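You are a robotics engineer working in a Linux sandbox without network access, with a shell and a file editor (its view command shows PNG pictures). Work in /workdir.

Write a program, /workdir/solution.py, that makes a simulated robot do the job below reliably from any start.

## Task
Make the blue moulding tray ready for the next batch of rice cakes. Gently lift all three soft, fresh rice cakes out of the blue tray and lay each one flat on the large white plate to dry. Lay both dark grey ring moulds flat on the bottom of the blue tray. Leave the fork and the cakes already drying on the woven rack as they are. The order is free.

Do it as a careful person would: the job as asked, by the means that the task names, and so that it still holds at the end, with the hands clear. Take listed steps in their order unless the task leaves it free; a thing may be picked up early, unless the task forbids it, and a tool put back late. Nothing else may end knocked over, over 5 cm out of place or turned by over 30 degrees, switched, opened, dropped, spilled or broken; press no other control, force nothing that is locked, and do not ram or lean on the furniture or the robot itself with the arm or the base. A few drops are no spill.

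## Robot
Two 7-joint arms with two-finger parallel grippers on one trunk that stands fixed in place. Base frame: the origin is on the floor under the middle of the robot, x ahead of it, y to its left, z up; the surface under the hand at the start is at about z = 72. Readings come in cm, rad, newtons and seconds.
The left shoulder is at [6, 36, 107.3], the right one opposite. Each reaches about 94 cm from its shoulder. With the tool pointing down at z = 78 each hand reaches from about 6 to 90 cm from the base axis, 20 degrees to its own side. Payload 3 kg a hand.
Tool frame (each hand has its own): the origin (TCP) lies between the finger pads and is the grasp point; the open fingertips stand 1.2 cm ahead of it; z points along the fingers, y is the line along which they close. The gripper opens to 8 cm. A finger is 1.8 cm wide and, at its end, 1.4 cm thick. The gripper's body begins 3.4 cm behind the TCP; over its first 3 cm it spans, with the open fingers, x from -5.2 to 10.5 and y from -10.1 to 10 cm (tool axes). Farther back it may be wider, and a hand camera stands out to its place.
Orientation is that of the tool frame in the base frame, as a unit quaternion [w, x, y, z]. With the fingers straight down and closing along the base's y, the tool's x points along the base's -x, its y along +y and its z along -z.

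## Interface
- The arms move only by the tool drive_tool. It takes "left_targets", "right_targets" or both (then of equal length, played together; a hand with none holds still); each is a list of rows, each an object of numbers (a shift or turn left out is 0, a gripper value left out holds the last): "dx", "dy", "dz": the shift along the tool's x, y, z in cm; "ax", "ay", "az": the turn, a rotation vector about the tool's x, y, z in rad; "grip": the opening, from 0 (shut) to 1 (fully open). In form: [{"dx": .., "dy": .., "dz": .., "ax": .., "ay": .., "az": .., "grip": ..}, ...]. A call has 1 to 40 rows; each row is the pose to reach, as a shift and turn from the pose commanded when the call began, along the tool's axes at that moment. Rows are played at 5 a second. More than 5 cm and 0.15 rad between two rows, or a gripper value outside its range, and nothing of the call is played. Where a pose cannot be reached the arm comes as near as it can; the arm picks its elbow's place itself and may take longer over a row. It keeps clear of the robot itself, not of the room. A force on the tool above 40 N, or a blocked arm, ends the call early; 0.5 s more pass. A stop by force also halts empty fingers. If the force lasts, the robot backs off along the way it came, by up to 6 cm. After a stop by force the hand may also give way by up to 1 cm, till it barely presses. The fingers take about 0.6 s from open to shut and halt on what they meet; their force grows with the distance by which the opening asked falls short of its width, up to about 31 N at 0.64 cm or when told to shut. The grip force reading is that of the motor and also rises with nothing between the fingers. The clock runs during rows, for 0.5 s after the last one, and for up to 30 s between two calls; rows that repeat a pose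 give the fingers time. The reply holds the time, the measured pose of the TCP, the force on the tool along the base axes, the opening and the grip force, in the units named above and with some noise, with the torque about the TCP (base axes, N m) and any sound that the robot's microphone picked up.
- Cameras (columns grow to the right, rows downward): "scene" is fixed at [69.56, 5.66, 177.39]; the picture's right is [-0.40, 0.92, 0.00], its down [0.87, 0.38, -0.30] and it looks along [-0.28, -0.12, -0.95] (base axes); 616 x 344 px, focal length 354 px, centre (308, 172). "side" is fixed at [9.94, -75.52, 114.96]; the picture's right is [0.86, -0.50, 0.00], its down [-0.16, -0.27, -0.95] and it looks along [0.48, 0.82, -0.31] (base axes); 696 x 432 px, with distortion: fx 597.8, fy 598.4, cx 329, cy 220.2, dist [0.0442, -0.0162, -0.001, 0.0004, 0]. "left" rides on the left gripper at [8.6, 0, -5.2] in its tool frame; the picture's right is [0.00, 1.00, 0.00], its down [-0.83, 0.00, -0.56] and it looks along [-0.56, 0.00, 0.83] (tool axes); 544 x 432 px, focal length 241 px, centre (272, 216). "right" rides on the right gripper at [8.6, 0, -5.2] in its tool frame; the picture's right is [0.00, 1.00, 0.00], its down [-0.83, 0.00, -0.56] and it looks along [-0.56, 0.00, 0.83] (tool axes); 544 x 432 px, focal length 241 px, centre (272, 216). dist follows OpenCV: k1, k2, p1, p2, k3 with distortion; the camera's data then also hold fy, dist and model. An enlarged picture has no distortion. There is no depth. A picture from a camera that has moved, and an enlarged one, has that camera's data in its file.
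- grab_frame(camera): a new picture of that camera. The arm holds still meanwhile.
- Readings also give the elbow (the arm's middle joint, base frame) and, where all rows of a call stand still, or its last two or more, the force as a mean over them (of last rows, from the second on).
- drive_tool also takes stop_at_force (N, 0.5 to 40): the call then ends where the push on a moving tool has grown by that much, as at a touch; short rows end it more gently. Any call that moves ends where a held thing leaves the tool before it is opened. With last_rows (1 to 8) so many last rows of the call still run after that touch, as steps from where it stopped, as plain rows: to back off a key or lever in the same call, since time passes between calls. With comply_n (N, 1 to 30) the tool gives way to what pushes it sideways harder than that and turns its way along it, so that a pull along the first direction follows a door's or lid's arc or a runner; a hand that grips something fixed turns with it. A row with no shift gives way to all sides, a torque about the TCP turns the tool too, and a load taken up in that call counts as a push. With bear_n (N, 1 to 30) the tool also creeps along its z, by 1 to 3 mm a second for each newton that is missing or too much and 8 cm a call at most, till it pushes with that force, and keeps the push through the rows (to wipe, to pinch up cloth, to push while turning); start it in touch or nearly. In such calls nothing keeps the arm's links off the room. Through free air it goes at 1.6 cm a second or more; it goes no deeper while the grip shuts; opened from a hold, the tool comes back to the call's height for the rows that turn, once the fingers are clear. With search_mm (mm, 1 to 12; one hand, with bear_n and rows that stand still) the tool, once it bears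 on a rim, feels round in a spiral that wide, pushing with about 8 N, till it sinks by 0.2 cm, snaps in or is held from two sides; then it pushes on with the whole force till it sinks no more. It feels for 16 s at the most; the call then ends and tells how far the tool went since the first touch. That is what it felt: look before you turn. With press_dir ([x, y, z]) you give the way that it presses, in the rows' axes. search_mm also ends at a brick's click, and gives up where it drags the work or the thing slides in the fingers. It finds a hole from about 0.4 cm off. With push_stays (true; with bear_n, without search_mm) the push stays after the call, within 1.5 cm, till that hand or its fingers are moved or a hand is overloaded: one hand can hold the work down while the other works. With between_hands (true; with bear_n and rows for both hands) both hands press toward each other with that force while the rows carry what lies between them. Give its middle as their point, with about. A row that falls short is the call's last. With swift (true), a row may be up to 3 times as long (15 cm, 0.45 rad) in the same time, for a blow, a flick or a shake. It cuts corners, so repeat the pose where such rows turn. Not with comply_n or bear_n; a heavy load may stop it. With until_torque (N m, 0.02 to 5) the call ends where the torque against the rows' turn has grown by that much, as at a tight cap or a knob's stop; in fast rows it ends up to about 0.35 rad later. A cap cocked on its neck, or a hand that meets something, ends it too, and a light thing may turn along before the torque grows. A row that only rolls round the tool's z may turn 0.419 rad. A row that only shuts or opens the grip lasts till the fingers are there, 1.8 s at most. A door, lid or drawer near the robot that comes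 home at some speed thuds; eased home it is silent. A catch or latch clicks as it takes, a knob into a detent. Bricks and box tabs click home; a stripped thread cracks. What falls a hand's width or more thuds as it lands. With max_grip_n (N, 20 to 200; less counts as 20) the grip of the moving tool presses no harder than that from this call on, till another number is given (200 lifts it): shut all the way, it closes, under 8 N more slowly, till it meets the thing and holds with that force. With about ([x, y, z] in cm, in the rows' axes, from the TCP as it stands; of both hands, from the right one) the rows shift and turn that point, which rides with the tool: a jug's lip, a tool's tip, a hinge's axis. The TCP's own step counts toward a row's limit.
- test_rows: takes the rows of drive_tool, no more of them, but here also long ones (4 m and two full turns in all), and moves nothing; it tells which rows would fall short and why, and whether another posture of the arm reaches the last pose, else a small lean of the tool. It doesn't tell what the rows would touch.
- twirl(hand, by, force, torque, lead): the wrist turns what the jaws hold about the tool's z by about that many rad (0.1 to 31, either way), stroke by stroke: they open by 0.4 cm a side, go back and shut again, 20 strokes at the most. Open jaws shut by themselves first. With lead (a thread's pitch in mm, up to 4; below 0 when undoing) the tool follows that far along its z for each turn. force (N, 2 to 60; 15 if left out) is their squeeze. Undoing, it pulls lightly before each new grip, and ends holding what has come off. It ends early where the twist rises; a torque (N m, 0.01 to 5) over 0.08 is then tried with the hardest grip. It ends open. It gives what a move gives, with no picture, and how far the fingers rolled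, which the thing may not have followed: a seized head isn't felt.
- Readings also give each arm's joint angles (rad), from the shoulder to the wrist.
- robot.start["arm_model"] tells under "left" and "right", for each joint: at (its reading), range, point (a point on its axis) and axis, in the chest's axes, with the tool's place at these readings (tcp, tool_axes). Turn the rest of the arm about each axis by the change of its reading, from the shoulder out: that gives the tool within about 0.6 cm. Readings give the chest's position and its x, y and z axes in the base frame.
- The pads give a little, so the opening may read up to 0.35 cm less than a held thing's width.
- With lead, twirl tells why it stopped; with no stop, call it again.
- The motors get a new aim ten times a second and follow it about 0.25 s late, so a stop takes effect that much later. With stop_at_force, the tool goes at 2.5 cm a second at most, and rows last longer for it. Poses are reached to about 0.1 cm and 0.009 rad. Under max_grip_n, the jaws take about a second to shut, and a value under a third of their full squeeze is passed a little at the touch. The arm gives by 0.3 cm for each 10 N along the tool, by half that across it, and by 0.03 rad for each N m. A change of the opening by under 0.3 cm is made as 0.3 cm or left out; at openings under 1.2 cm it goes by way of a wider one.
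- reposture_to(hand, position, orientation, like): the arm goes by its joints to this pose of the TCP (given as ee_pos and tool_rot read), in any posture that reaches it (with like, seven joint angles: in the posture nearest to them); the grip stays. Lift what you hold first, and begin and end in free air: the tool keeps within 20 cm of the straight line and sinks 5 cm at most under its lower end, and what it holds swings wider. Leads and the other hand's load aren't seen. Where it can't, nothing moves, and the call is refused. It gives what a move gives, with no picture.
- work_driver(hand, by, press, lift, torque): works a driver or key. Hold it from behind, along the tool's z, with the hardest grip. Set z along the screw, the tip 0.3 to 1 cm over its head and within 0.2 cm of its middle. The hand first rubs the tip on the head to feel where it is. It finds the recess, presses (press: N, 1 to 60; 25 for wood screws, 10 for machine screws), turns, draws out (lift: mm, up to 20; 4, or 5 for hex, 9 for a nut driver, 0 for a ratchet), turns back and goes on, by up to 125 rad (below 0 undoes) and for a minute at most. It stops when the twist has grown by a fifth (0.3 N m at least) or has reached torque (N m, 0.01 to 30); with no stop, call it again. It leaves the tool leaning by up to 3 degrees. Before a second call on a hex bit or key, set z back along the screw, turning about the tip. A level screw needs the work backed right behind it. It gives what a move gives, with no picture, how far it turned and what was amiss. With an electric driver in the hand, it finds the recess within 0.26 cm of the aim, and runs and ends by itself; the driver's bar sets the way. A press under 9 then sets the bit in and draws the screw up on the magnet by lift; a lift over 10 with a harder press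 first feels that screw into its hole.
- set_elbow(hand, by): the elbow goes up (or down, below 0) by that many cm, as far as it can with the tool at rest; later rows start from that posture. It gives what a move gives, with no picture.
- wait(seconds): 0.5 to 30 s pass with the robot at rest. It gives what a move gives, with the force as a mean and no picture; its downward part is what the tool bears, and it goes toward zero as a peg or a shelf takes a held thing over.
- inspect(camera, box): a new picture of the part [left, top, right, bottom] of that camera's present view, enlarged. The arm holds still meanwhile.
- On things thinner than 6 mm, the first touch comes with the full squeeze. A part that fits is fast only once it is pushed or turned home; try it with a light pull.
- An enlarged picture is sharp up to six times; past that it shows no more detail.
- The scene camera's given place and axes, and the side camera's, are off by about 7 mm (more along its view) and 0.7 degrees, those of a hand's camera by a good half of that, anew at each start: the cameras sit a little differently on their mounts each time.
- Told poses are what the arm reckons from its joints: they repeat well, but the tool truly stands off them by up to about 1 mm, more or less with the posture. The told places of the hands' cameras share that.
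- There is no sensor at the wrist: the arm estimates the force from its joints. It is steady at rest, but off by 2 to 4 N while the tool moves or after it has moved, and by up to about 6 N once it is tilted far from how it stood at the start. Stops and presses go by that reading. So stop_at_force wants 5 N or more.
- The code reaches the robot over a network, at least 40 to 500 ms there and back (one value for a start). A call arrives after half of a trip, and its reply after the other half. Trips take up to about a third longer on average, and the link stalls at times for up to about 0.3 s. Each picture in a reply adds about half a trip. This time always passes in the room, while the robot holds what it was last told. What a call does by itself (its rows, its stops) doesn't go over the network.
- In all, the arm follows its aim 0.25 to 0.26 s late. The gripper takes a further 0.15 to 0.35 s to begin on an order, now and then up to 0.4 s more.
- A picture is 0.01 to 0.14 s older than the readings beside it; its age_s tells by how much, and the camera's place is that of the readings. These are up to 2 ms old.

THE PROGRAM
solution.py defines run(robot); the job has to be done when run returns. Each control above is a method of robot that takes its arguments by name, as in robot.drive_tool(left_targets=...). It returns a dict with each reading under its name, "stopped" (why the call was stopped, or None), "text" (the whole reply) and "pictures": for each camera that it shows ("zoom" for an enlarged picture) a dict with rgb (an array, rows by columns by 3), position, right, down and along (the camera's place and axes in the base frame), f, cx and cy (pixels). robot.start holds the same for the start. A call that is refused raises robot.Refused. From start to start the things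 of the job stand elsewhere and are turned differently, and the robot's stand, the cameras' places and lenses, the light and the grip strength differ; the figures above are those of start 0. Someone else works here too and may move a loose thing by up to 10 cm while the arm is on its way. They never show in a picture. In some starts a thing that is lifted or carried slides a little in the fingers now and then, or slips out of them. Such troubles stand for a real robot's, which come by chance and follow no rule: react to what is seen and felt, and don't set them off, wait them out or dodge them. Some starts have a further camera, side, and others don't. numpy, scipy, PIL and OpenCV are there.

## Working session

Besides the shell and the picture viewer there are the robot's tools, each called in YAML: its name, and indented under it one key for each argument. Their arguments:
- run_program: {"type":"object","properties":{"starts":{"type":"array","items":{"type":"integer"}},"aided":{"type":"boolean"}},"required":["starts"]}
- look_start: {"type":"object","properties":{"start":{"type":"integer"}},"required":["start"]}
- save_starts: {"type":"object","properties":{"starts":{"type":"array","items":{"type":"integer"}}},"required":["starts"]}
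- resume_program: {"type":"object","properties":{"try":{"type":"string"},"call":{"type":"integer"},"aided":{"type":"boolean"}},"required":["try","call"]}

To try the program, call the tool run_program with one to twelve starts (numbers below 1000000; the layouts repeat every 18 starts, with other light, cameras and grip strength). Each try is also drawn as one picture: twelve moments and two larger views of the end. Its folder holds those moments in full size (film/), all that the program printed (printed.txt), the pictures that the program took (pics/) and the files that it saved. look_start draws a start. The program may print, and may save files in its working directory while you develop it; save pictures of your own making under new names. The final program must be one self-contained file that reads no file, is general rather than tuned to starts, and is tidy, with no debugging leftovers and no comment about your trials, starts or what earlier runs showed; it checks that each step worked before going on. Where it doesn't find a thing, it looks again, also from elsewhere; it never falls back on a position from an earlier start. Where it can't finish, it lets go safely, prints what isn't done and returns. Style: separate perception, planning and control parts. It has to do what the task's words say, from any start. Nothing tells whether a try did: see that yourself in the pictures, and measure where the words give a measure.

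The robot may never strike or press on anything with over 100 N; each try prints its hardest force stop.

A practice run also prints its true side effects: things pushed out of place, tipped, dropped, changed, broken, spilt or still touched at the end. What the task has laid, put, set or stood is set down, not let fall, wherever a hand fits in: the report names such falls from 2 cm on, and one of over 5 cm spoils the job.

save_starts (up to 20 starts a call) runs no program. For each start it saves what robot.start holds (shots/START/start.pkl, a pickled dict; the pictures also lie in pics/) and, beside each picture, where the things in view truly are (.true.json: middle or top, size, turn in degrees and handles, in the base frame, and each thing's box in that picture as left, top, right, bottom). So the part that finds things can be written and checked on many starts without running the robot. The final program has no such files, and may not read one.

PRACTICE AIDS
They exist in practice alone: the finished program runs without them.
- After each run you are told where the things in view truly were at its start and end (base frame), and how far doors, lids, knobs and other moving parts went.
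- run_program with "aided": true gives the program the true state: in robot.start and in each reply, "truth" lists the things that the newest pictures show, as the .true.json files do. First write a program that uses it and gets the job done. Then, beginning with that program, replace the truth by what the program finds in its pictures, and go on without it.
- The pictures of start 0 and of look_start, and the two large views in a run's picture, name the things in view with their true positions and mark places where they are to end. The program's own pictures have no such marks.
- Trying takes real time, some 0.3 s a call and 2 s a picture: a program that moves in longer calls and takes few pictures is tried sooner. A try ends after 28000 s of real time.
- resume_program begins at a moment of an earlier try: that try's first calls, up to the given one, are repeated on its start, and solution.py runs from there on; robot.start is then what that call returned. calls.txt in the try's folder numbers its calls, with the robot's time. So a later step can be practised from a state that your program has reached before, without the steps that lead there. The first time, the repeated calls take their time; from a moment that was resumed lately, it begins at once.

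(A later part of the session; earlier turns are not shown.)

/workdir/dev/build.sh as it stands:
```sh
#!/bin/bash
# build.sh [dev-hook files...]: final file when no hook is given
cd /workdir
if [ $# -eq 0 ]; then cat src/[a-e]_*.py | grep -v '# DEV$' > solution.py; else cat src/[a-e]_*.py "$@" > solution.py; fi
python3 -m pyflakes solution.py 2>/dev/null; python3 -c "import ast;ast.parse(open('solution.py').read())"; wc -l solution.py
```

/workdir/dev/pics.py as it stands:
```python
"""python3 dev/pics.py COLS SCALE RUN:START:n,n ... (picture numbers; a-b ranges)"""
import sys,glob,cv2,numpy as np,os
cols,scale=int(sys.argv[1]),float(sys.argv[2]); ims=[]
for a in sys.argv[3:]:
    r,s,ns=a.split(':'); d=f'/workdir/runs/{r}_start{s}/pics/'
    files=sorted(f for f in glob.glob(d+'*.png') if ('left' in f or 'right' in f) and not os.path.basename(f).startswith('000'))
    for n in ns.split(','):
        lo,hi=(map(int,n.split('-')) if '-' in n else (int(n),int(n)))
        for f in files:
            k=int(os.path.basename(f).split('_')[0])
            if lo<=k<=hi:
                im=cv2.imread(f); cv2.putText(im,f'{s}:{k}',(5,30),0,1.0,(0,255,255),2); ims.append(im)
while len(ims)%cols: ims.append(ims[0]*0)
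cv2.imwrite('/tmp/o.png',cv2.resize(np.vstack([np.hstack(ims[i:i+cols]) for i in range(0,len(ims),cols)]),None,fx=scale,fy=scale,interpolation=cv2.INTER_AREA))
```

```bash
cd /workdir && for s in 118 123; do echo == $s; grep -n "plate outline\|tray_stays\|PRINT" runs/036_start$s/log.txt | cut -c1-120; done; sed -n 20,75p runs/036_start123/log.txt | cut -c1-210; python3 dev/pics.py 4 0.8 036:123:24-50
```

```text
== 118
36:plate outline 48 48
44:plate outline 25 25
83:plate outline 96 96
91:plate outline 20 20
129:plate outline 119 119
137:plate outline 10 10
170:tray_stays 0.0 0.0
176:tray_stays 0.0 0.0
208:tray_stays 0.0 0.0
214:tray_stays 0.0 0.0
227:PRINT Done: the cakes lie on the plate and the rings in the tray.
== 123
36:plate outline 52 52
44:plate outline 5 27
54:plate outline 51 51
62:plate outline 27 27
103:plate outline 44 44
111:plate outline 21 21
151:plate outline 65 65
159:plate outline 24 24
190:tray_stays 0.0 0.0
196:tray_stays 0.0 0.0
225:tray_stays 0.0 0.0
231:tray_stays 0.0 0.0
244:PRINT Done: the cakes lie on the plate and the rings in the tray.
9 t 16.6 r 4  [43.53, 4.95, 80.78] [ 0. -0.  0.] F [0.8, 0.5, 0.7] w 6.41 0.0 J [ 0.65  0.48  0.17  2.19 -0.16  0.49  0.94]  
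10 t 20.5 r 16 {'stop_at_force': 10} [43.65, 5.0, 74.76] [ 0. -0.  0.] F [1.8, -0.7, 1.7] w 6.41 0.0 J [ 0.68  0.63  0.13  2.14 -0.2   0.39  0.97]  
11 t 23.9 r 16 {'stop_at_force': 5} [43.57, 4.98, 73.54] [ 0. -0.  0.] F [-0.3, -0.9, 1.1] w 6.41 0.0 J [ 0.69  0.66  0.12  2.13 -0.2   0.36  0.97] stopped in row 13 (right hand): the force on the tool changed 
12 t 25.2 r 1  [43.56, 5.0, 73.55] [ 0.    0.01 -0.01] F [0.1, -2.1, 1.1] w 4.52 0.5 J [ 0.7   0.66  0.11  2.13 -0.21  0.36  0.98]  
13 t 26.3 r 1  [43.56, 4.99, 73.55] [ 0.    0.01 -0.01] F [0.1, -2.3, 0.8] w 3.92 0.6 J [ 0.7   0.66  0.11  2.13 -0.21  0.36  0.98]  
14 t 28.2 r 6  [43.56, 5.01, 74.72] [ 0.    0.01 -0.01] F [-1.3, -0.7, -1.3] w 3.92 0.4 J [ 0.69  0.63  0.12  2.14 -0.2   0.38  0.98]  
15 LOOK right []
16 t 30.2 r 5  [43.6, 4.99, 75.45] [ 0.    0.01 -0.  ] F [-1.3, -0.8, 0.3] w 3.92 0.3 J [ 0.69  0.61  0.12  2.15 -0.2   0.39  0.97]  
17 LOOK right []
grain 1.62
NCC 0.92 [-2  0]
under 0.28
   plan_set_down Pose(position=array([74.19, -4.73, 74.5 ]), angles=array([ 0., -0.,  0.])) cpu 0.6
18 t 36.9 r 24  [74.17, -4.8, 80.68] [ 0. -0.  0.] F [-0.1, 0.6, 0.8] w 3.92 0.5 J [ 0.36  0.98  0.1   1.25 -0.11  0.92  0.48]  
19 LOOK right []
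grain 1.32
plate outline 52 52
   plate_stays (np.True_, Plate(xy=array([70.49, -4.73])), Plate(xy=array([70.61, -4.78]))) cpu 0.0
   observe plate [] 484
   plan_set_down Pose(position=array([74.19, -4.73, 74.5 ]), angles=array([ 0., -0.,  0.])) cpu 0.6
20 t 39.2 r 4  [74.24, -4.65, 80.81] [ 0. -0.  0.] F [-1.1, 0.3, -0.1] w 3.92 0.4 J [ 0.36  0.98  0.1   1.24 -0.11  0.93  0.48]  
21 t 42.4 r 12 {'stop_at_force': 10} [74.21, -4.75, 76.46] [0.   0.01 0.  ] F [1.8, -2.0, 0.0] w 3.92 0.3 J [ 0.36  1.06  0.1   1.23 -0.11  0.86  0.48]  
22 LOOK right []
NCC 0.98 [0 0]
plate outline 5 27
   plate_stays (np.False_, Plate(xy=array([70.49, -4.73])), None) cpu 0.0
23 t 46.0 r 13  [74.17, -4.72, 92.89] [-0.    0.01  0.  ] F [-0.6, -0.9, -1.2] w 3.92 0.2 J [ 0.35  0.79  0.11  1.27 -0.09  1.09  0.47]  
24 LOOK right []
grain 1.36
   observe plate [] 484
   plan_set_down Pose(position=array([73.51,  0.43, 74.5 ]), angles=array([ 0., -0.,  0.])) cpu 0.7
25 t 50.0 r 11  [73.5, 0.42, 80.74] [ 0.   -0.    0.01] F [0.8, -2.3, -0.1] w 3.92 0.7 J [ 0.43  1.04  0.1   1.12 -0.1   0.98  0.54]  
26 LOOK right []
grain 1.36
plate outline 51 51
   plate_stays (np.True_, Plate(xy=array([69.81,  0.43])), Plate(xy=array([69.87,  0.45]))) cpu 0.0
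   observe plate [] 484
   plan_set_down Pose(position=array([73.51,  0.43, 74.5 ]), angles=array([ 0., -0.,  0.])) cpu 0.6
27 t 52.5 r 4  [73.49, 0.44, 80.78] [ 0.    0.   -0.01] F [1.3, -0.7, -1.5] w 3.92 0.7 J [ 0.43  1.05  0.1   1.12 -0.11  0.98  0.55]  
28 t 55.6 r 12 {'stop_at_force': 10} [73.52, 0.43, 76.52] [-0.   -0.01 -0.  ] F [1.7, -1.8, -1.4] w 3.92 0.6 J [ 0.44  1.14  0.1   1.06 -0.1   0.95  0.54]  
29 LOOK right []
NCC 0.98 [0 0]
plate outline 27 27
   plate_stays (np.True_, Plate(xy=array([69.81,  0.43])), None) cpu 0.0
30 t 57.8 r 6 {'stop_at_force': 10} [73.5, 0.44, 75.36] [0. 0. 0.] F [-0.2, -0.6, -0.1] w 3.92 0.2 J [ 0.44  1.15  0.09  1.07 -0.11  0.92  0.54]  
31 t 60.4 r 9 {'stop_at_force': 5} [73.5, 0.49, 74.43] [0. 0. 0.] F [-0.4, -2.7, 1.7] w 3.92 0.1 J [ 0.44  1.18  0.09  1.05 -0.11  0.92  0.54]  
32 t 61.7 r 1  [73.51, 0.49, 74.44] [ 0.   -0.    0.01] F [-0.8, -3.1, 2.2] w 5.33 0.0 J [ 0.44  1.18  0.1   1.04 -0.1   0.92  0.54]  
33 t 64.2 r 9  [73.51, 0.44, 76.93] [ 0.   -0.    0.01] F [1.2, -1.5, -0.7] w 5.33 0.0 J [ 0.43  1.12  0.1   1.08 -0.1   0.94  0.54]  
34 t 66.1 r 6  [73.52, 0.42, 80.79] [-0.   -0.    0.01] F [0.3, -1.2, -1.5] w 5.33 0.0 J [ 0.43  1.04  0.1   1.12 -0.1   0.98  0.54]  
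35 t 67.6 r 1  [73.52, 0.42, 80.78] [ 0.   -0.    0.01] F [0.3, -1.2, -1.5] w 7.99 0.1 J [ 0.43  1.04  0.1   1.12 -0.1   0.98  0.54]  
36 t 70.3 r 10  [62.86, -2.93, 105.88] [-0.  -0.1 -0. ] F [0.5, -0.3, -0.7] w 7.99 0.1 J [ 0.39  0.41  0.15  1.53 -0.01  1.29  0.54]  
37 LOOK right []
   measure_mount_error (array([ 0.41, -0.05,  0.1 ]), np.float64(0.51927649974823)) cpu 0.2
38 t 73.3 r 9  [41.41, -4.94, 104.11] [-0.01 -0.34 -0.  ] F [1.2, 1.6, -0.8] w 7.99 0.1 J [ 0.41 -0.04  0.23  2.16  0.22  1.31  0.56]  
39 LOOK right []
   read_scene ({'tray': Tray(xy=array([38.99,  1.99]), yaw=np.float64(1.5888404984660651)), 'plate': Plate(xy=array([69.77,  0.5 ]))}, [('rice', 'tray', '[38.39 -3.21]', 1.0), ('rice', 'tray', '[44.45 -5.24]', 
```

View /tmp/o.png

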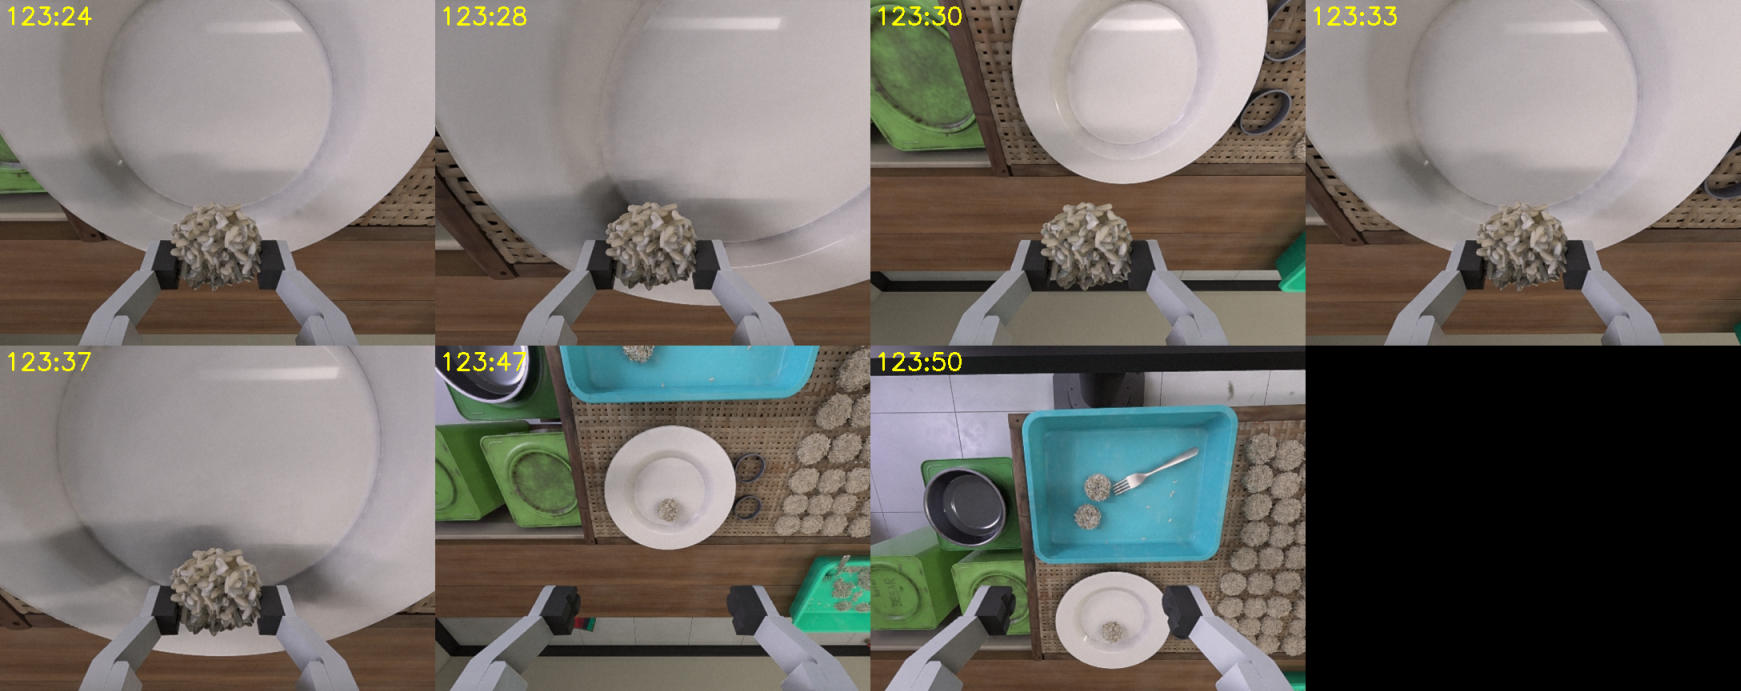

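```bash
cd /workdir && dev/build.sh && cp -r src src_v5 && md5sum solution.py && grep -n "LOG\|DEV\|truth\|open(" solution.py; awk 'length>100' solution.py | wc -l
```

```text
1283 solution.py
b9878ffcc22150a9e255255c81c90c65  solution.py
0
```

run_program:
  starts: [124,125,126,127,128,129,130,131,132]

```text
start 124: the program ran to its end; ended at 295 s after 137 calls; force stops 0; side effects: none; picture: runs/037_start124/film.png
truly, at the start (base frame, cm): fresh rice cake middle [33.3, -13.2, 73.0]; dinner plate middle [72.9, -12.1, 73.4], turned 94.0 degrees; fresh rice cake middle [39.4, -15.2, 73.0]; fresh rice cake middle [38.7, -4.9, 73.0]; ring mould middle [53.4, -4.4, 72.6], turned 0.0 degrees; blue tray top [33.8, -8.0, 72.3], turned -89.0 degrees; ring mould middle [69.4, 9.8, 72.6], turned -97.0 degrees; drying rice cake middle [49.4, 19.3, 72.7], turned -82.0 degrees; drying rice cake middle [55.7, 18.1, 72.7], turned 67.0 degrees; drying rice cake middle [43.5, 20.5, 72.8], turned 43.0 degrees; drying rice cake middle [37.6, 19.7, 72.7], turned 112.0 degrees; drying rice cake middle [49.2, 25.1, 72.7], turned 144.0 degrees; drying rice cake middle [55.6, 24.0, 72.7], turned -154.0 degrees; drying rice cake middle [62.0, 18.6, 72.7], turned 154.0 degrees; drying rice cake middle [44.0, 26.1, 72.7], turned -156.0 degrees; drying rice cake middle [38.6, 25.9, 72.7], turned -108.0 degrees
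truly, at the end (base frame, cm): fresh rice cake middle [71.2, -8.8, 73.4]; dinner plate middle [72.9, -12.1, 73.4], turned 94.0 degrees; fresh rice cake middle [71.3, -15.1, 73.4]; fresh rice cake middle [76.9, -11.9, 73.6]; ring mould middle [38.7, -2.8, 72.9], turned 0.0 degrees; blue tray top [33.9, -7.9, 72.3], turned -89.0 degrees; ring mould middle [38.9, -12.9, 72.9], turned -131.0 degrees; drying rice cake middle [61.7, 48.3, 72.8], turned 67.0 degrees; drying rice cake middle [57.3, 42.5, 72.7], turned -69.0 degrees; drying rice cake middle [62.9, 42.7, 72.7], turned -148.0 degrees; drying rice cake middle [55.4, 48.3, 72.7], turned 142.0 degrees; drying rice cake middle [67.1, 48.1, 72.7], turned 179.0 degrees; drying rice cake middle [68.1, 42.0, 72.8], turned -69.0 degrees; drying rice cake middle [62.4, 36.7, 72.7], turned -29.0 degrees; drying rice cake middle [50.9, 42.8, 72.7], turned -121.0 degrees; drying rice cake middle [56.4, 36.4, 72.7], turned 97.0 degrees
Done: the cakes lie on the plate and the rings in the tray.

start 125: the program ran to its end; ended at 285 s after 151 calls; force stops 0; side effects: none; picture: runs/037_start125/film.png
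truly, at the start (base frame, cm): fresh rice cake middle [33.3, -8.2, 73.0]; dinner plate middle [75.6, -10.2, 73.5], turned -128.0 degrees; fresh rice cake middle [39.4, -10.2, 73.0]; fresh rice cake middle [38.7, 0.1, 73.0]; ring mould middle [52.5, 12.9, 72.6], turned 179.0 degrees; blue tray top [33.8, -3.0, 72.3], turned -89.0 degrees; ring mould middle [68.1, 15.5, 72.6], turned -8.0 degrees; drying rice cake middle [67.3, 28.9, 72.8], turned -97.0 degrees; drying rice cake middle [62.1, 29.2, 72.7], turned -110.0 degrees; drying rice cake middle [67.4, 23.7, 72.8], turned -113.0 degrees; drying rice cake middle [62.0, 23.6, 72.7], turned 154.0 degrees; drying rice cake middle [67.3, 34.2, 72.8], turned 6.0 degrees; drying rice cake middle [72.5, 29.1, 72.7], turned 10.0 degrees; drying rice cake middle [72.7, 23.7, 72.8], turned 64.0 degrees; drying rice cake middle [62.0, 34.6, 72.7], turned -11.0 degrees; drying rice cake middle [55.6, 29.0, 72.7], turned -154.0 degrees
truly, at the end (base frame, cm): fresh rice cake middle [73.8, -7.0, 73.5]; dinner plate middle [75.6, -10.2, 73.5], turned -128.0 degrees; fresh rice cake middle [73.8, -13.5, 73.5]; fresh rice cake middle [79.5, -10.0, 73.7]; ring mould middle [38.7, -7.9, 72.9], turned 179.0 degrees; blue tray top [33.9, -3.0, 72.3], turned -89.0 degrees; ring mould middle [38.6, 1.8, 72.9], turned -34.0 degrees; drying rice cake middle [62.4, 41.7, 72.7], turned -29.0 degrees; drying rice cake middle [62.9, 47.7, 72.7], turned -148.0 degrees; drying rice cake middle [57.3, 47.5, 72.7], turned -69.0 degrees; drying rice cake middle [56.4, 41.4, 72.7], turned 97.0 degrees; drying rice cake middle [68.1, 47.0, 72.8], turned -69.0 degrees; drying rice cake middle [67.8, 41.8, 72.7], turned -161.0 degrees;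 drying rice cake middle [61.7, 53.3, 72.8], turned 67.0 degrees; drying rice cake middle [55.4, 53.3, 72.7], turned 142.0 degrees; drying rice cake middle [50.9, 47.8, 72.7], turned -121.0 degrees
Done: the cakes lie on the plate and the rings in the tray.

start 126: the program ran to its end; ended at 260 s after 140 calls; force stops 0; side effects: none; picture: runs/037_start126/film.png
truly, at the start (base frame, cm): fresh rice cake middle [33.3, -3.2, 73.0]; dinner plate middle [65.2, -6.1, 73.2], turned -171.0 degrees; fresh rice cake middle [39.4, -5.2, 73.0]; fresh rice cake middle [38.7, 5.1, 73.0]; ring mould middle [57.8, 18.1, 72.6], turned 65.0 degrees; blue tray top [33.9, 2.0, 72.3], turned -89.0 degrees; ring mould middle [69.0, 18.6, 72.6], turned -34.0 degrees; drying rice cake middle [49.2, 35.1, 72.7], turned 144.0 degrees; drying rice cake middle [49.4, 29.3, 72.7], turned -82.0 degrees; drying rice cake middle [55.6, 34.0, 72.7], turned -154.0 degrees; drying rice cake middle [44.0, 36.1, 72.7], turned -156.0 degrees; drying rice cake middle [55.7, 28.1, 72.7], turned 67.0 degrees; drying rice cake middle [49.1, 40.9, 72.7], turned -48.0 degrees; drying rice cake middle [43.5, 30.5, 72.8], turned 43.0 degrees; drying rice cake middle [55.3, 40.2, 72.7], turned -164.0 degrees; drying rice cake middle [43.4, 41.4, 72.7], turned 30.0 degrees
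truly, at the end (base frame, cm): fresh rice cake middle [63.8, -3.0, 73.3]; dinner plate middle [65.2, -6.1, 73.2], turned -171.0 degrees; fresh rice cake middle [63.7, -9.3, 73.3]; fresh rice cake middle [69.4, -5.9, 73.3]; ring mould middle [39.1, -2.9, 72.9], turned 65.0 degrees; blue tray top [33.9, 2.1, 72.3], turned -89.0 degrees; ring mould middle [38.5, 7.3, 72.9], turned -34.0 degrees; drying rice cake middle [62.4, 46.7, 72.7], turned -29.0 degrees; drying rice cake middle [56.4, 46.4, 72.7], turned 97.0 degrees; drying rice cake middle [62.0, 39.6, 72.7], turned -11.0 degrees; drying rice cake middle [55.3, 40.2, 72.7], turned -164.0 degrees; drying rice cake middle [67.8, 46.8, 72.7], turned -161.0 degrees; drying rice cake middle [57.3, 52.5, 72.7], turned -69.0 degrees; drying rice cake middle [62.9, 52.7, 72.7], turned -148.0 degrees; drying rice cake middle [67.3, 39.2, 72.8], turned 6.0 degrees; drying rice cake middle [50.0, 46.6, 72.8], turned 173.0 degrees
Done: the cakes lie on the plate and the rings in the tray.

start 127: the program ran to its end; ended at 269 s after 137 calls; force stops 0; side effects: none; picture: runs/037_start127/film.png
truly, at the start (base frame, cm): fresh rice cake middle [33.3, -13.2, 73.0]; dinner plate middle [75.1, -11.8, 73.5], turned 4.0 degrees; fresh rice cake middle [39.4, -15.2, 73.0]; fresh rice cake middle [38.7, -4.9, 73.0]; ring mould middle [53.8, -2.3, 72.6], turned 61.0 degrees; blue tray top [33.8, -8.0, 72.3], turned -89.0 degrees; ring mould middle [74.9, 10.2, 72.8], turned -97.0 degrees; drying rice cake middle [49.4, 19.3, 72.7], turned -82.0 degrees; drying rice cake middle [55.7, 18.1, 72.7], turned 67.0 degrees; drying rice cake middle [43.5, 20.5, 72.8], turned 43.0 degrees; drying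 rice cake middle [55.6, 24.0, 72.7], turned -154.0 degrees; drying rice cake middle [49.2, 25.1, 72.7], turned 144.0 degrees; drying rice cake middle [62.0, 18.6, 72.7], turned 154.0 degrees; drying rice cake middle [37.6, 19.7, 72.7], turned 112.0 degrees; drying rice cake middle [44.0, 26.1, 72.7], turned -156.0 degrees; drying rice cake middle [62.1, 24.2, 72.7], turned -110.0 degrees
truly, at the end (base frame, cm): fresh rice cake middle [73.2, -8.6, 73.5]; dinner plate middle [75.1, -11.8, 73.5], turned 4.0 degrees; fresh rice cake middle [73.1, -15.2, 73.4]; fresh rice cake middle [78.9, -11.9, 73.6]; ring mould middle [38.8, -2.8, 72.9], turned 61.0 degrees; blue tray top [34.1, -7.7, 72.3], turned -89.0 degrees; ring mould middle [34.3, -17.6, 72.9], turned -141.0 degrees; drying rice cake middle [61.7, 48.3, 72.8], turned 67.0 degrees; drying rice cake middle [57.3, 42.5, 72.7], turned -69.0 degrees; drying rice cake middle [62.9, 42.7, 72.7], turned -148.0 degrees; drying rice cake middle [55.4, 48.3, 72.7], turned 142.0 degrees; drying rice cake middle [67.1, 48.1, 72.7], turned 179.0 degrees; drying rice cake middle [68.1, 42.0, 72.8], turned -69.0 degrees; drying rice cake middle [62.4, 36.7, 72.7], turned -29.0 degrees; drying rice cake middle [55.8, 53.7, 72.8], turned 58.0 degrees; drying rice cake middle [50.9, 42.8, 72.7], turned -121.0 degrees
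Done: the cakes lie on the plate and the rings in the tray.

start 128: the program ran to its end; ended at 302 s after 137 calls; force stops 0; side effects: none; picture: runs/037_start128/film.png
truly, at the start (base frame, cm): fresh rice cake middle [34.6, -6.7, 73.1]; dinner plate middle [77.3, -8.7, 73.5], turned 166.0 degrees; fresh rice cake middle [28.6, -4.7, 73.0]; fresh rice cake middle [29.4, -15.1, 73.2]; ring mould middle [59.0, 13.2, 72.6], turned 149.0 degrees; blue tray top [34.2, -11.9, 72.5], turned 92.0 degrees; ring mould middle [71.8, 13.5, 72.6], turned -8.0 degrees; drying rice cake middle [62.0, 23.6, 72.7], turned 154.0 degrees; drying rice cake middle [67.4, 23.7, 72.8], turned -113.0 degrees; drying rice cake middle [62.1, 29.2, 72.7], turned -110.0 degrees; drying rice cake middle [67.3, 28.9, 72.8], turned -97.0 degrees; drying rice cake middle [72.7, 23.7, 72.8], turned 64.0 degrees; drying rice cake middle [55.7, 23.1, 72.7], turned 67.0 degrees; drying rice cake middle [72.5, 29.1, 72.7], turned 10.0 degrees; drying rice cake middle [55.6, 29.0, 72.7], turned -154.0 degrees; drying rice cake middle [67.3, 34.2, 72.8], turned 6.0 degrees
truly, at the end (base frame, cm): fresh rice cake middle [79.1, -11.8, 73.5]; dinner plate middle [77.3, -8.7, 73.5], turned 166.0 degrees; fresh rice cake middle [73.0, -8.8, 73.5]; fresh rice cake middle [78.3, -5.6, 73.6]; ring mould middle [29.4, -6.8, 73.0], turned 150.0 degrees; blue tray top [34.5, -11.4, 72.4], turned 91.0 degrees; ring mould middle [29.6, -16.6, 73.1], turned -8.0 degrees; drying rice cake middle [57.3, 47.5, 72.7], turned -69.0 degrees; drying rice cake middle [62.4, 41.7, 72.7], turned -29.0 degrees; drying rice cake middle [62.9, 47.7, 72.7], turned -148.0 degrees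; drying rice cake middle [56.4, 41.4, 72.7], turned 97.0 degrees; drying rice cake middle [68.1, 47.0, 72.8], turned -69.0 degrees; drying rice cake middle [67.8, 41.8, 72.7], turned -161.0 degrees; drying rice cake middle [61.7, 53.3, 72.8], turned 67.0 degrees; drying rice cake middle [55.4, 53.3, 72.7], turned 142.0 degrees; drying rice cake middle [50.9, 47.8, 72.7], turned -121.0 degrees
Done: the cakes lie on the plate and the rings in the tray.

start 129: the program ran to its end; ended at 297 s after 137 calls; force stops 0; side effects: none; picture: runs/037_start129/film.png
truly, at the start (base frame, cm): fresh rice cake middle [38.3, -8.2, 73.0]; dinner plate middle [74.3, -12.0, 73.4], turned 34.0 degrees; fresh rice cake middle [44.4, -10.2, 73.0]; fresh rice cake middle [43.7, 0.1, 73.0]; ring mould middle [66.1, 12.5, 72.6], turned 147.0 degrees; blue tray top [38.8, -3.0, 72.3], turned -89.0 degrees; ring mould middle [79.6, 13.2, 72.8], turned -127.0 degrees; drying rice cake middle [60.6, 29.0, 72.7], turned -154.0 degrees; drying rice cake middle [60.7, 23.1, 72.7], turned 67.0 degrees; drying rice cake middle [67.0, 23.6, 72.7], turned 154.0 degrees; drying rice cake middle [67.1, 29.2, 72.7], turned -110.0 degrees; drying rice cake middle [72.3, 28.9, 72.8], turned -97.0 degrees; drying rice cake middle [67.0, 34.6, 72.7], turned -11.0 degrees; drying rice cake middle [72.4, 23.7, 72.8], turned -113.0 degrees; drying rice cake middle [54.4, 24.3, 72.7], turned -82.0 degrees; drying rice cake middle [60.3, 35.2, 72.7], turned -164.0 degrees
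truly, at the end (base frame, cm): fresh rice cake middle [72.6, -8.9, 73.4]; dinner plate middle [74.3, -12.0, 73.4], turned 34.0 degrees; fresh rice cake middle [72.6, -15.2, 73.4]; fresh rice cake middle [78.3, -12.0, 73.5]; ring mould middle [44.0, -7.8, 72.9], turned 148.0 degrees; blue tray top [39.0, -2.9, 72.3], turned -89.0 degrees; ring mould middle [43.6, 2.0, 72.9], turned -127.0 degrees; drying rice cake middle [62.3, 47.5, 72.7], turned -69.0 degrees; drying rice cake middle [61.4, 41.4, 72.7], turned 97.0 degrees; drying rice cake middle [55.9, 47.8, 72.7], turned -121.0 degrees; drying rice cake middle [55.0, 41.6, 72.8], turned 173.0 degrees; drying rice cake middle [67.4, 41.7, 72.7], turned -29.0 degrees; drying rice cake middle [60.4, 53.3, 72.7], turned 142.0 degrees; drying rice cake middle [67.9, 47.7, 72.7], turned -148.0 degrees; drying rice cake middle [60.3, 35.2, 72.7], turned -164.0 degrees; drying rice cake middle [54.1, 53.5, 72.8], turned -76.0 degrees
Done: the cakes lie on the plate and the rings in the tray.

start 130: the program ran to its end; ended at 261 s after 138 calls; force stops 0; side effects: none; picture: runs/037_start130/film.png
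truly, at the start (base frame, cm): fresh rice cake middle [38.3, -3.2, 73.0]; dinner plate middle [76.9, -5.1, 73.4], turned -105.0 degrees; fresh rice cake middle [44.4, -5.2, 73.0]; fresh rice cake middle [43.7, 5.1, 73.0]; ring mould middle [59.6, 18.1, 72.6], turned -129.0 degrees; blue tray top [38.8, 2.1, 72.3], turned -89.0 degrees; ring mould middle [77.4, 18.0, 72.6], turned -71.0 degrees; drying rice cake middle [54.4, 29.3, 72.7], turned -82.0 degrees; drying rice cake middle [48.5, 30.5, 72.8], turned 43.0 degrees; drying rice cake middle [42.6, 29.7, 72.7], turned 112.0 degrees; drying rice cake middle [60.7, 28.1, 72.7], turned 67.0 degrees; drying rice cake middle [54.2, 35.1, 72.7], turned 144.0 degrees; drying rice cake middle [49.0, 36.1, 72.7], turned -156.0 degrees; drying rice cake middle [36.9, 28.7, 72.7], turned 157.0 degrees; drying rice cake middle [43.6, 36.0, 72.7], turned -108.0 degrees; drying rice cake middle [60.6, 34.0, 72.7], turned -154.0 degrees
truly, at the end (base frame, cm): fresh rice cake middle [79.4, -7.7, 73.5]; dinner plate middle [76.9, -5.1, 73.4], turned -105.0 degrees; fresh rice cake middle [72.8, -6.2, 73.4]; fresh rice cake middle [76.7, -0.9, 73.5]; ring mould middle [43.7, 7.0, 72.9], turned -129.0 degrees; blue tray top [38.9, 2.0, 72.3], turned -89.0 degrees; ring mould middle [43.7, -3.0, 72.9], turned -71.0 degrees; drying rice cake middle [61.4, 46.4, 72.7], turned 97.0 degrees; drying rice cake middle [60.3, 40.2, 72.7], turned -164.0 degrees; drying rice cake middle [55.0, 46.6, 72.8], turned 173.0 degrees; drying rice cake middle [54.0, 41.0, 72.7], turned -48.0 degrees; drying rice cake middle [67.4, 46.8, 72.7], turned -29.0 degrees; drying rice cake middle [62.3, 52.5, 72.7], turned -69.0 degrees; drying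 rice cake middle [67.0, 39.7, 72.7], turned -11.0 degrees; drying rice cake middle [55.8, 52.8, 72.7], turned -121.0 degrees; drying rice cake middle [60.6, 34.0, 72.7], turned -154.0 degrees
Done: the cakes lie on the plate and the rings in the tray.

start 131: the program ran to its end; ended at 284 s after 142 calls; force stops 0; side effects: none; picture: runs/037_start131/film.png
truly, at the start (base frame, cm): fresh rice cake middle [40.1, -3.6, 73.1]; dinner plate middle [90.6, -12.2, 73.4], turned 121.0 degrees; fresh rice cake middle [33.9, -1.6, 73.0]; fresh rice cake middle [34.9, -12.1, 73.1]; ring mould middle [57.9, 12.0, 72.6], turned 75.0 degrees; blue tray top [39.7, -9.0, 72.4], turned 91.0 degrees; ring mould middle [75.4, 13.9, 72.6], turned -58.0 degrees; drying rice cake middle [54.4, 24.3, 72.7], turned -82.0 degrees; drying rice cake middle [60.7, 23.1, 72.7], turned 67.0 degrees; drying rice cake middle [48.5, 25.5, 72.8], turned 43.0 degrees; drying rice cake middle [42.6, 24.7, 72.7], turned 112.0 degrees; drying rice cake middle [54.2, 30.0, 72.7], turned 144.0 degrees; drying rice cake middle [60.6, 29.0, 72.7], turned -154.0 degrees; drying rice cake middle [67.0, 23.6, 72.7], turned 154.0 degrees; drying rice cake middle [49.0, 31.1, 72.7], turned -156.0 degrees; drying rice cake middle [43.6, 30.9, 72.7], turned -108.0 degrees
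truly, at the end (base frame, cm): fresh rice cake middle [91.8, -15.6, 73.4]; dinner plate middle [90.6, -12.2, 73.4], turned 121.0 degrees; fresh rice cake middle [86.3, -12.9, 73.5]; fresh rice cake middle [89.9, -8.0, 73.4]; ring mould middle [35.1, -13.6, 73.1], turned 76.0 degrees; blue tray top [40.1, -8.6, 72.4], turned 91.0 degrees; ring mould middle [34.5, -3.8, 73.0], turned -58.0 degrees; drying rice cake middle [62.3, 47.5, 72.7], turned -69.0 degrees; drying rice cake middle [61.4, 41.4, 72.7], turned 97.0 degrees; drying rice cake middle [55.9, 47.8, 72.7], turned -121.0 degrees; drying rice cake middle [55.0, 41.6, 72.8], turned 173.0 degrees; drying rice cake middle [67.4, 41.7, 72.7], turned -29.0 degrees; drying rice cake middle [60.4, 53.3, 72.7], turned 142.0 degrees; drying rice cake middle [67.9, 47.7, 72.7], turned -148.0 degrees; drying rice cake middle [60.3, 35.2, 72.7], turned -164.0 degrees; drying rice cake middle [54.1, 53.5, 72.8], turned -76.0 degrees
Done: the cakes lie on the plate and the rings in the tray.

start 132: the program ran to its end; ended at 260 s after 137 calls; force stops 0; side effects: none; picture: runs/037_start132/film.png
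truly, at the start (base frame, cm): fresh rice cake middle [33.3, -13.2, 73.0]; dinner plate middle [69.9, -15.5, 73.4], turned 49.0 degrees; fresh rice cake middle [39.4, -15.2, 73.0]; fresh rice cake middle [38.7, -4.9, 73.0]; ring mould middle [60.5, 9.3, 72.6], turned -169.0 degrees; blue tray top [33.8, -8.0, 72.3], turned -89.0 degrees; ring mould middle [69.6, 9.1, 72.6], turned 162.0 degrees; drying rice cake middle [49.4, 19.3, 72.7], turned -82.0 degrees; drying rice cake middle [55.7, 18.1, 72.7], turned 67.0 degrees; drying rice cake middle [43.5, 20.5, 72.8], turned 43.0 degrees; drying rice cake middle [49.2, 25.1, 72.7], turned 144.0 degrees; drying rice cake middle [55.6, 24.0, 72.7], turned -154.0 degrees; drying rice cake middle [62.0, 18.6, 72.7], turned 154.0 degrees; drying rice cake middle [44.0, 26.1, 72.7], turned -156.0 degrees; drying rice cake middle [62.1, 24.2, 72.7], turned -110.0 degrees; drying rice cake middle [37.6, 19.7, 72.7], turned 112.0 degrees
truly, at the end (base frame, cm): fresh rice cake middle [67.9, -12.0, 73.4]; dinner plate middle [69.9, -15.5, 73.4], turned 49.0 degrees; fresh rice cake middle [67.9, -18.4, 73.4]; fresh rice cake middle [73.7, -15.2, 73.5]; ring mould middle [38.4, -2.7, 72.9], turned -144.0 degrees; blue tray top [33.8, -8.0, 72.3], turned -89.0 degrees; ring mould middle [33.8, -17.5, 72.9], turned 42.0 degrees; drying rice cake middle [61.7, 48.3, 72.8], turned 67.0 degrees; drying rice cake middle [62.9, 42.7, 72.7], turned -148.0 degrees; drying rice cake middle [57.3, 42.5, 72.7], turned -69.0 degrees; drying rice cake middle [55.4, 48.3, 72.7], turned 142.0 degrees; drying rice cake middle [67.1, 48.1, 72.7], turned 179.0 degrees; drying rice cake middle [68.1, 42.0, 72.8], turned -69.0 degrees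; drying rice cake middle [62.4, 36.7, 72.7], turned -29.0 degrees; drying rice cake middle [62.1, 54.2, 72.7], turned -16.0 degrees; drying rice cake middle [55.8, 53.7, 72.8], turned 58.0 degrees
Done: the cakes lie on the plate and the rings in the tray.
```

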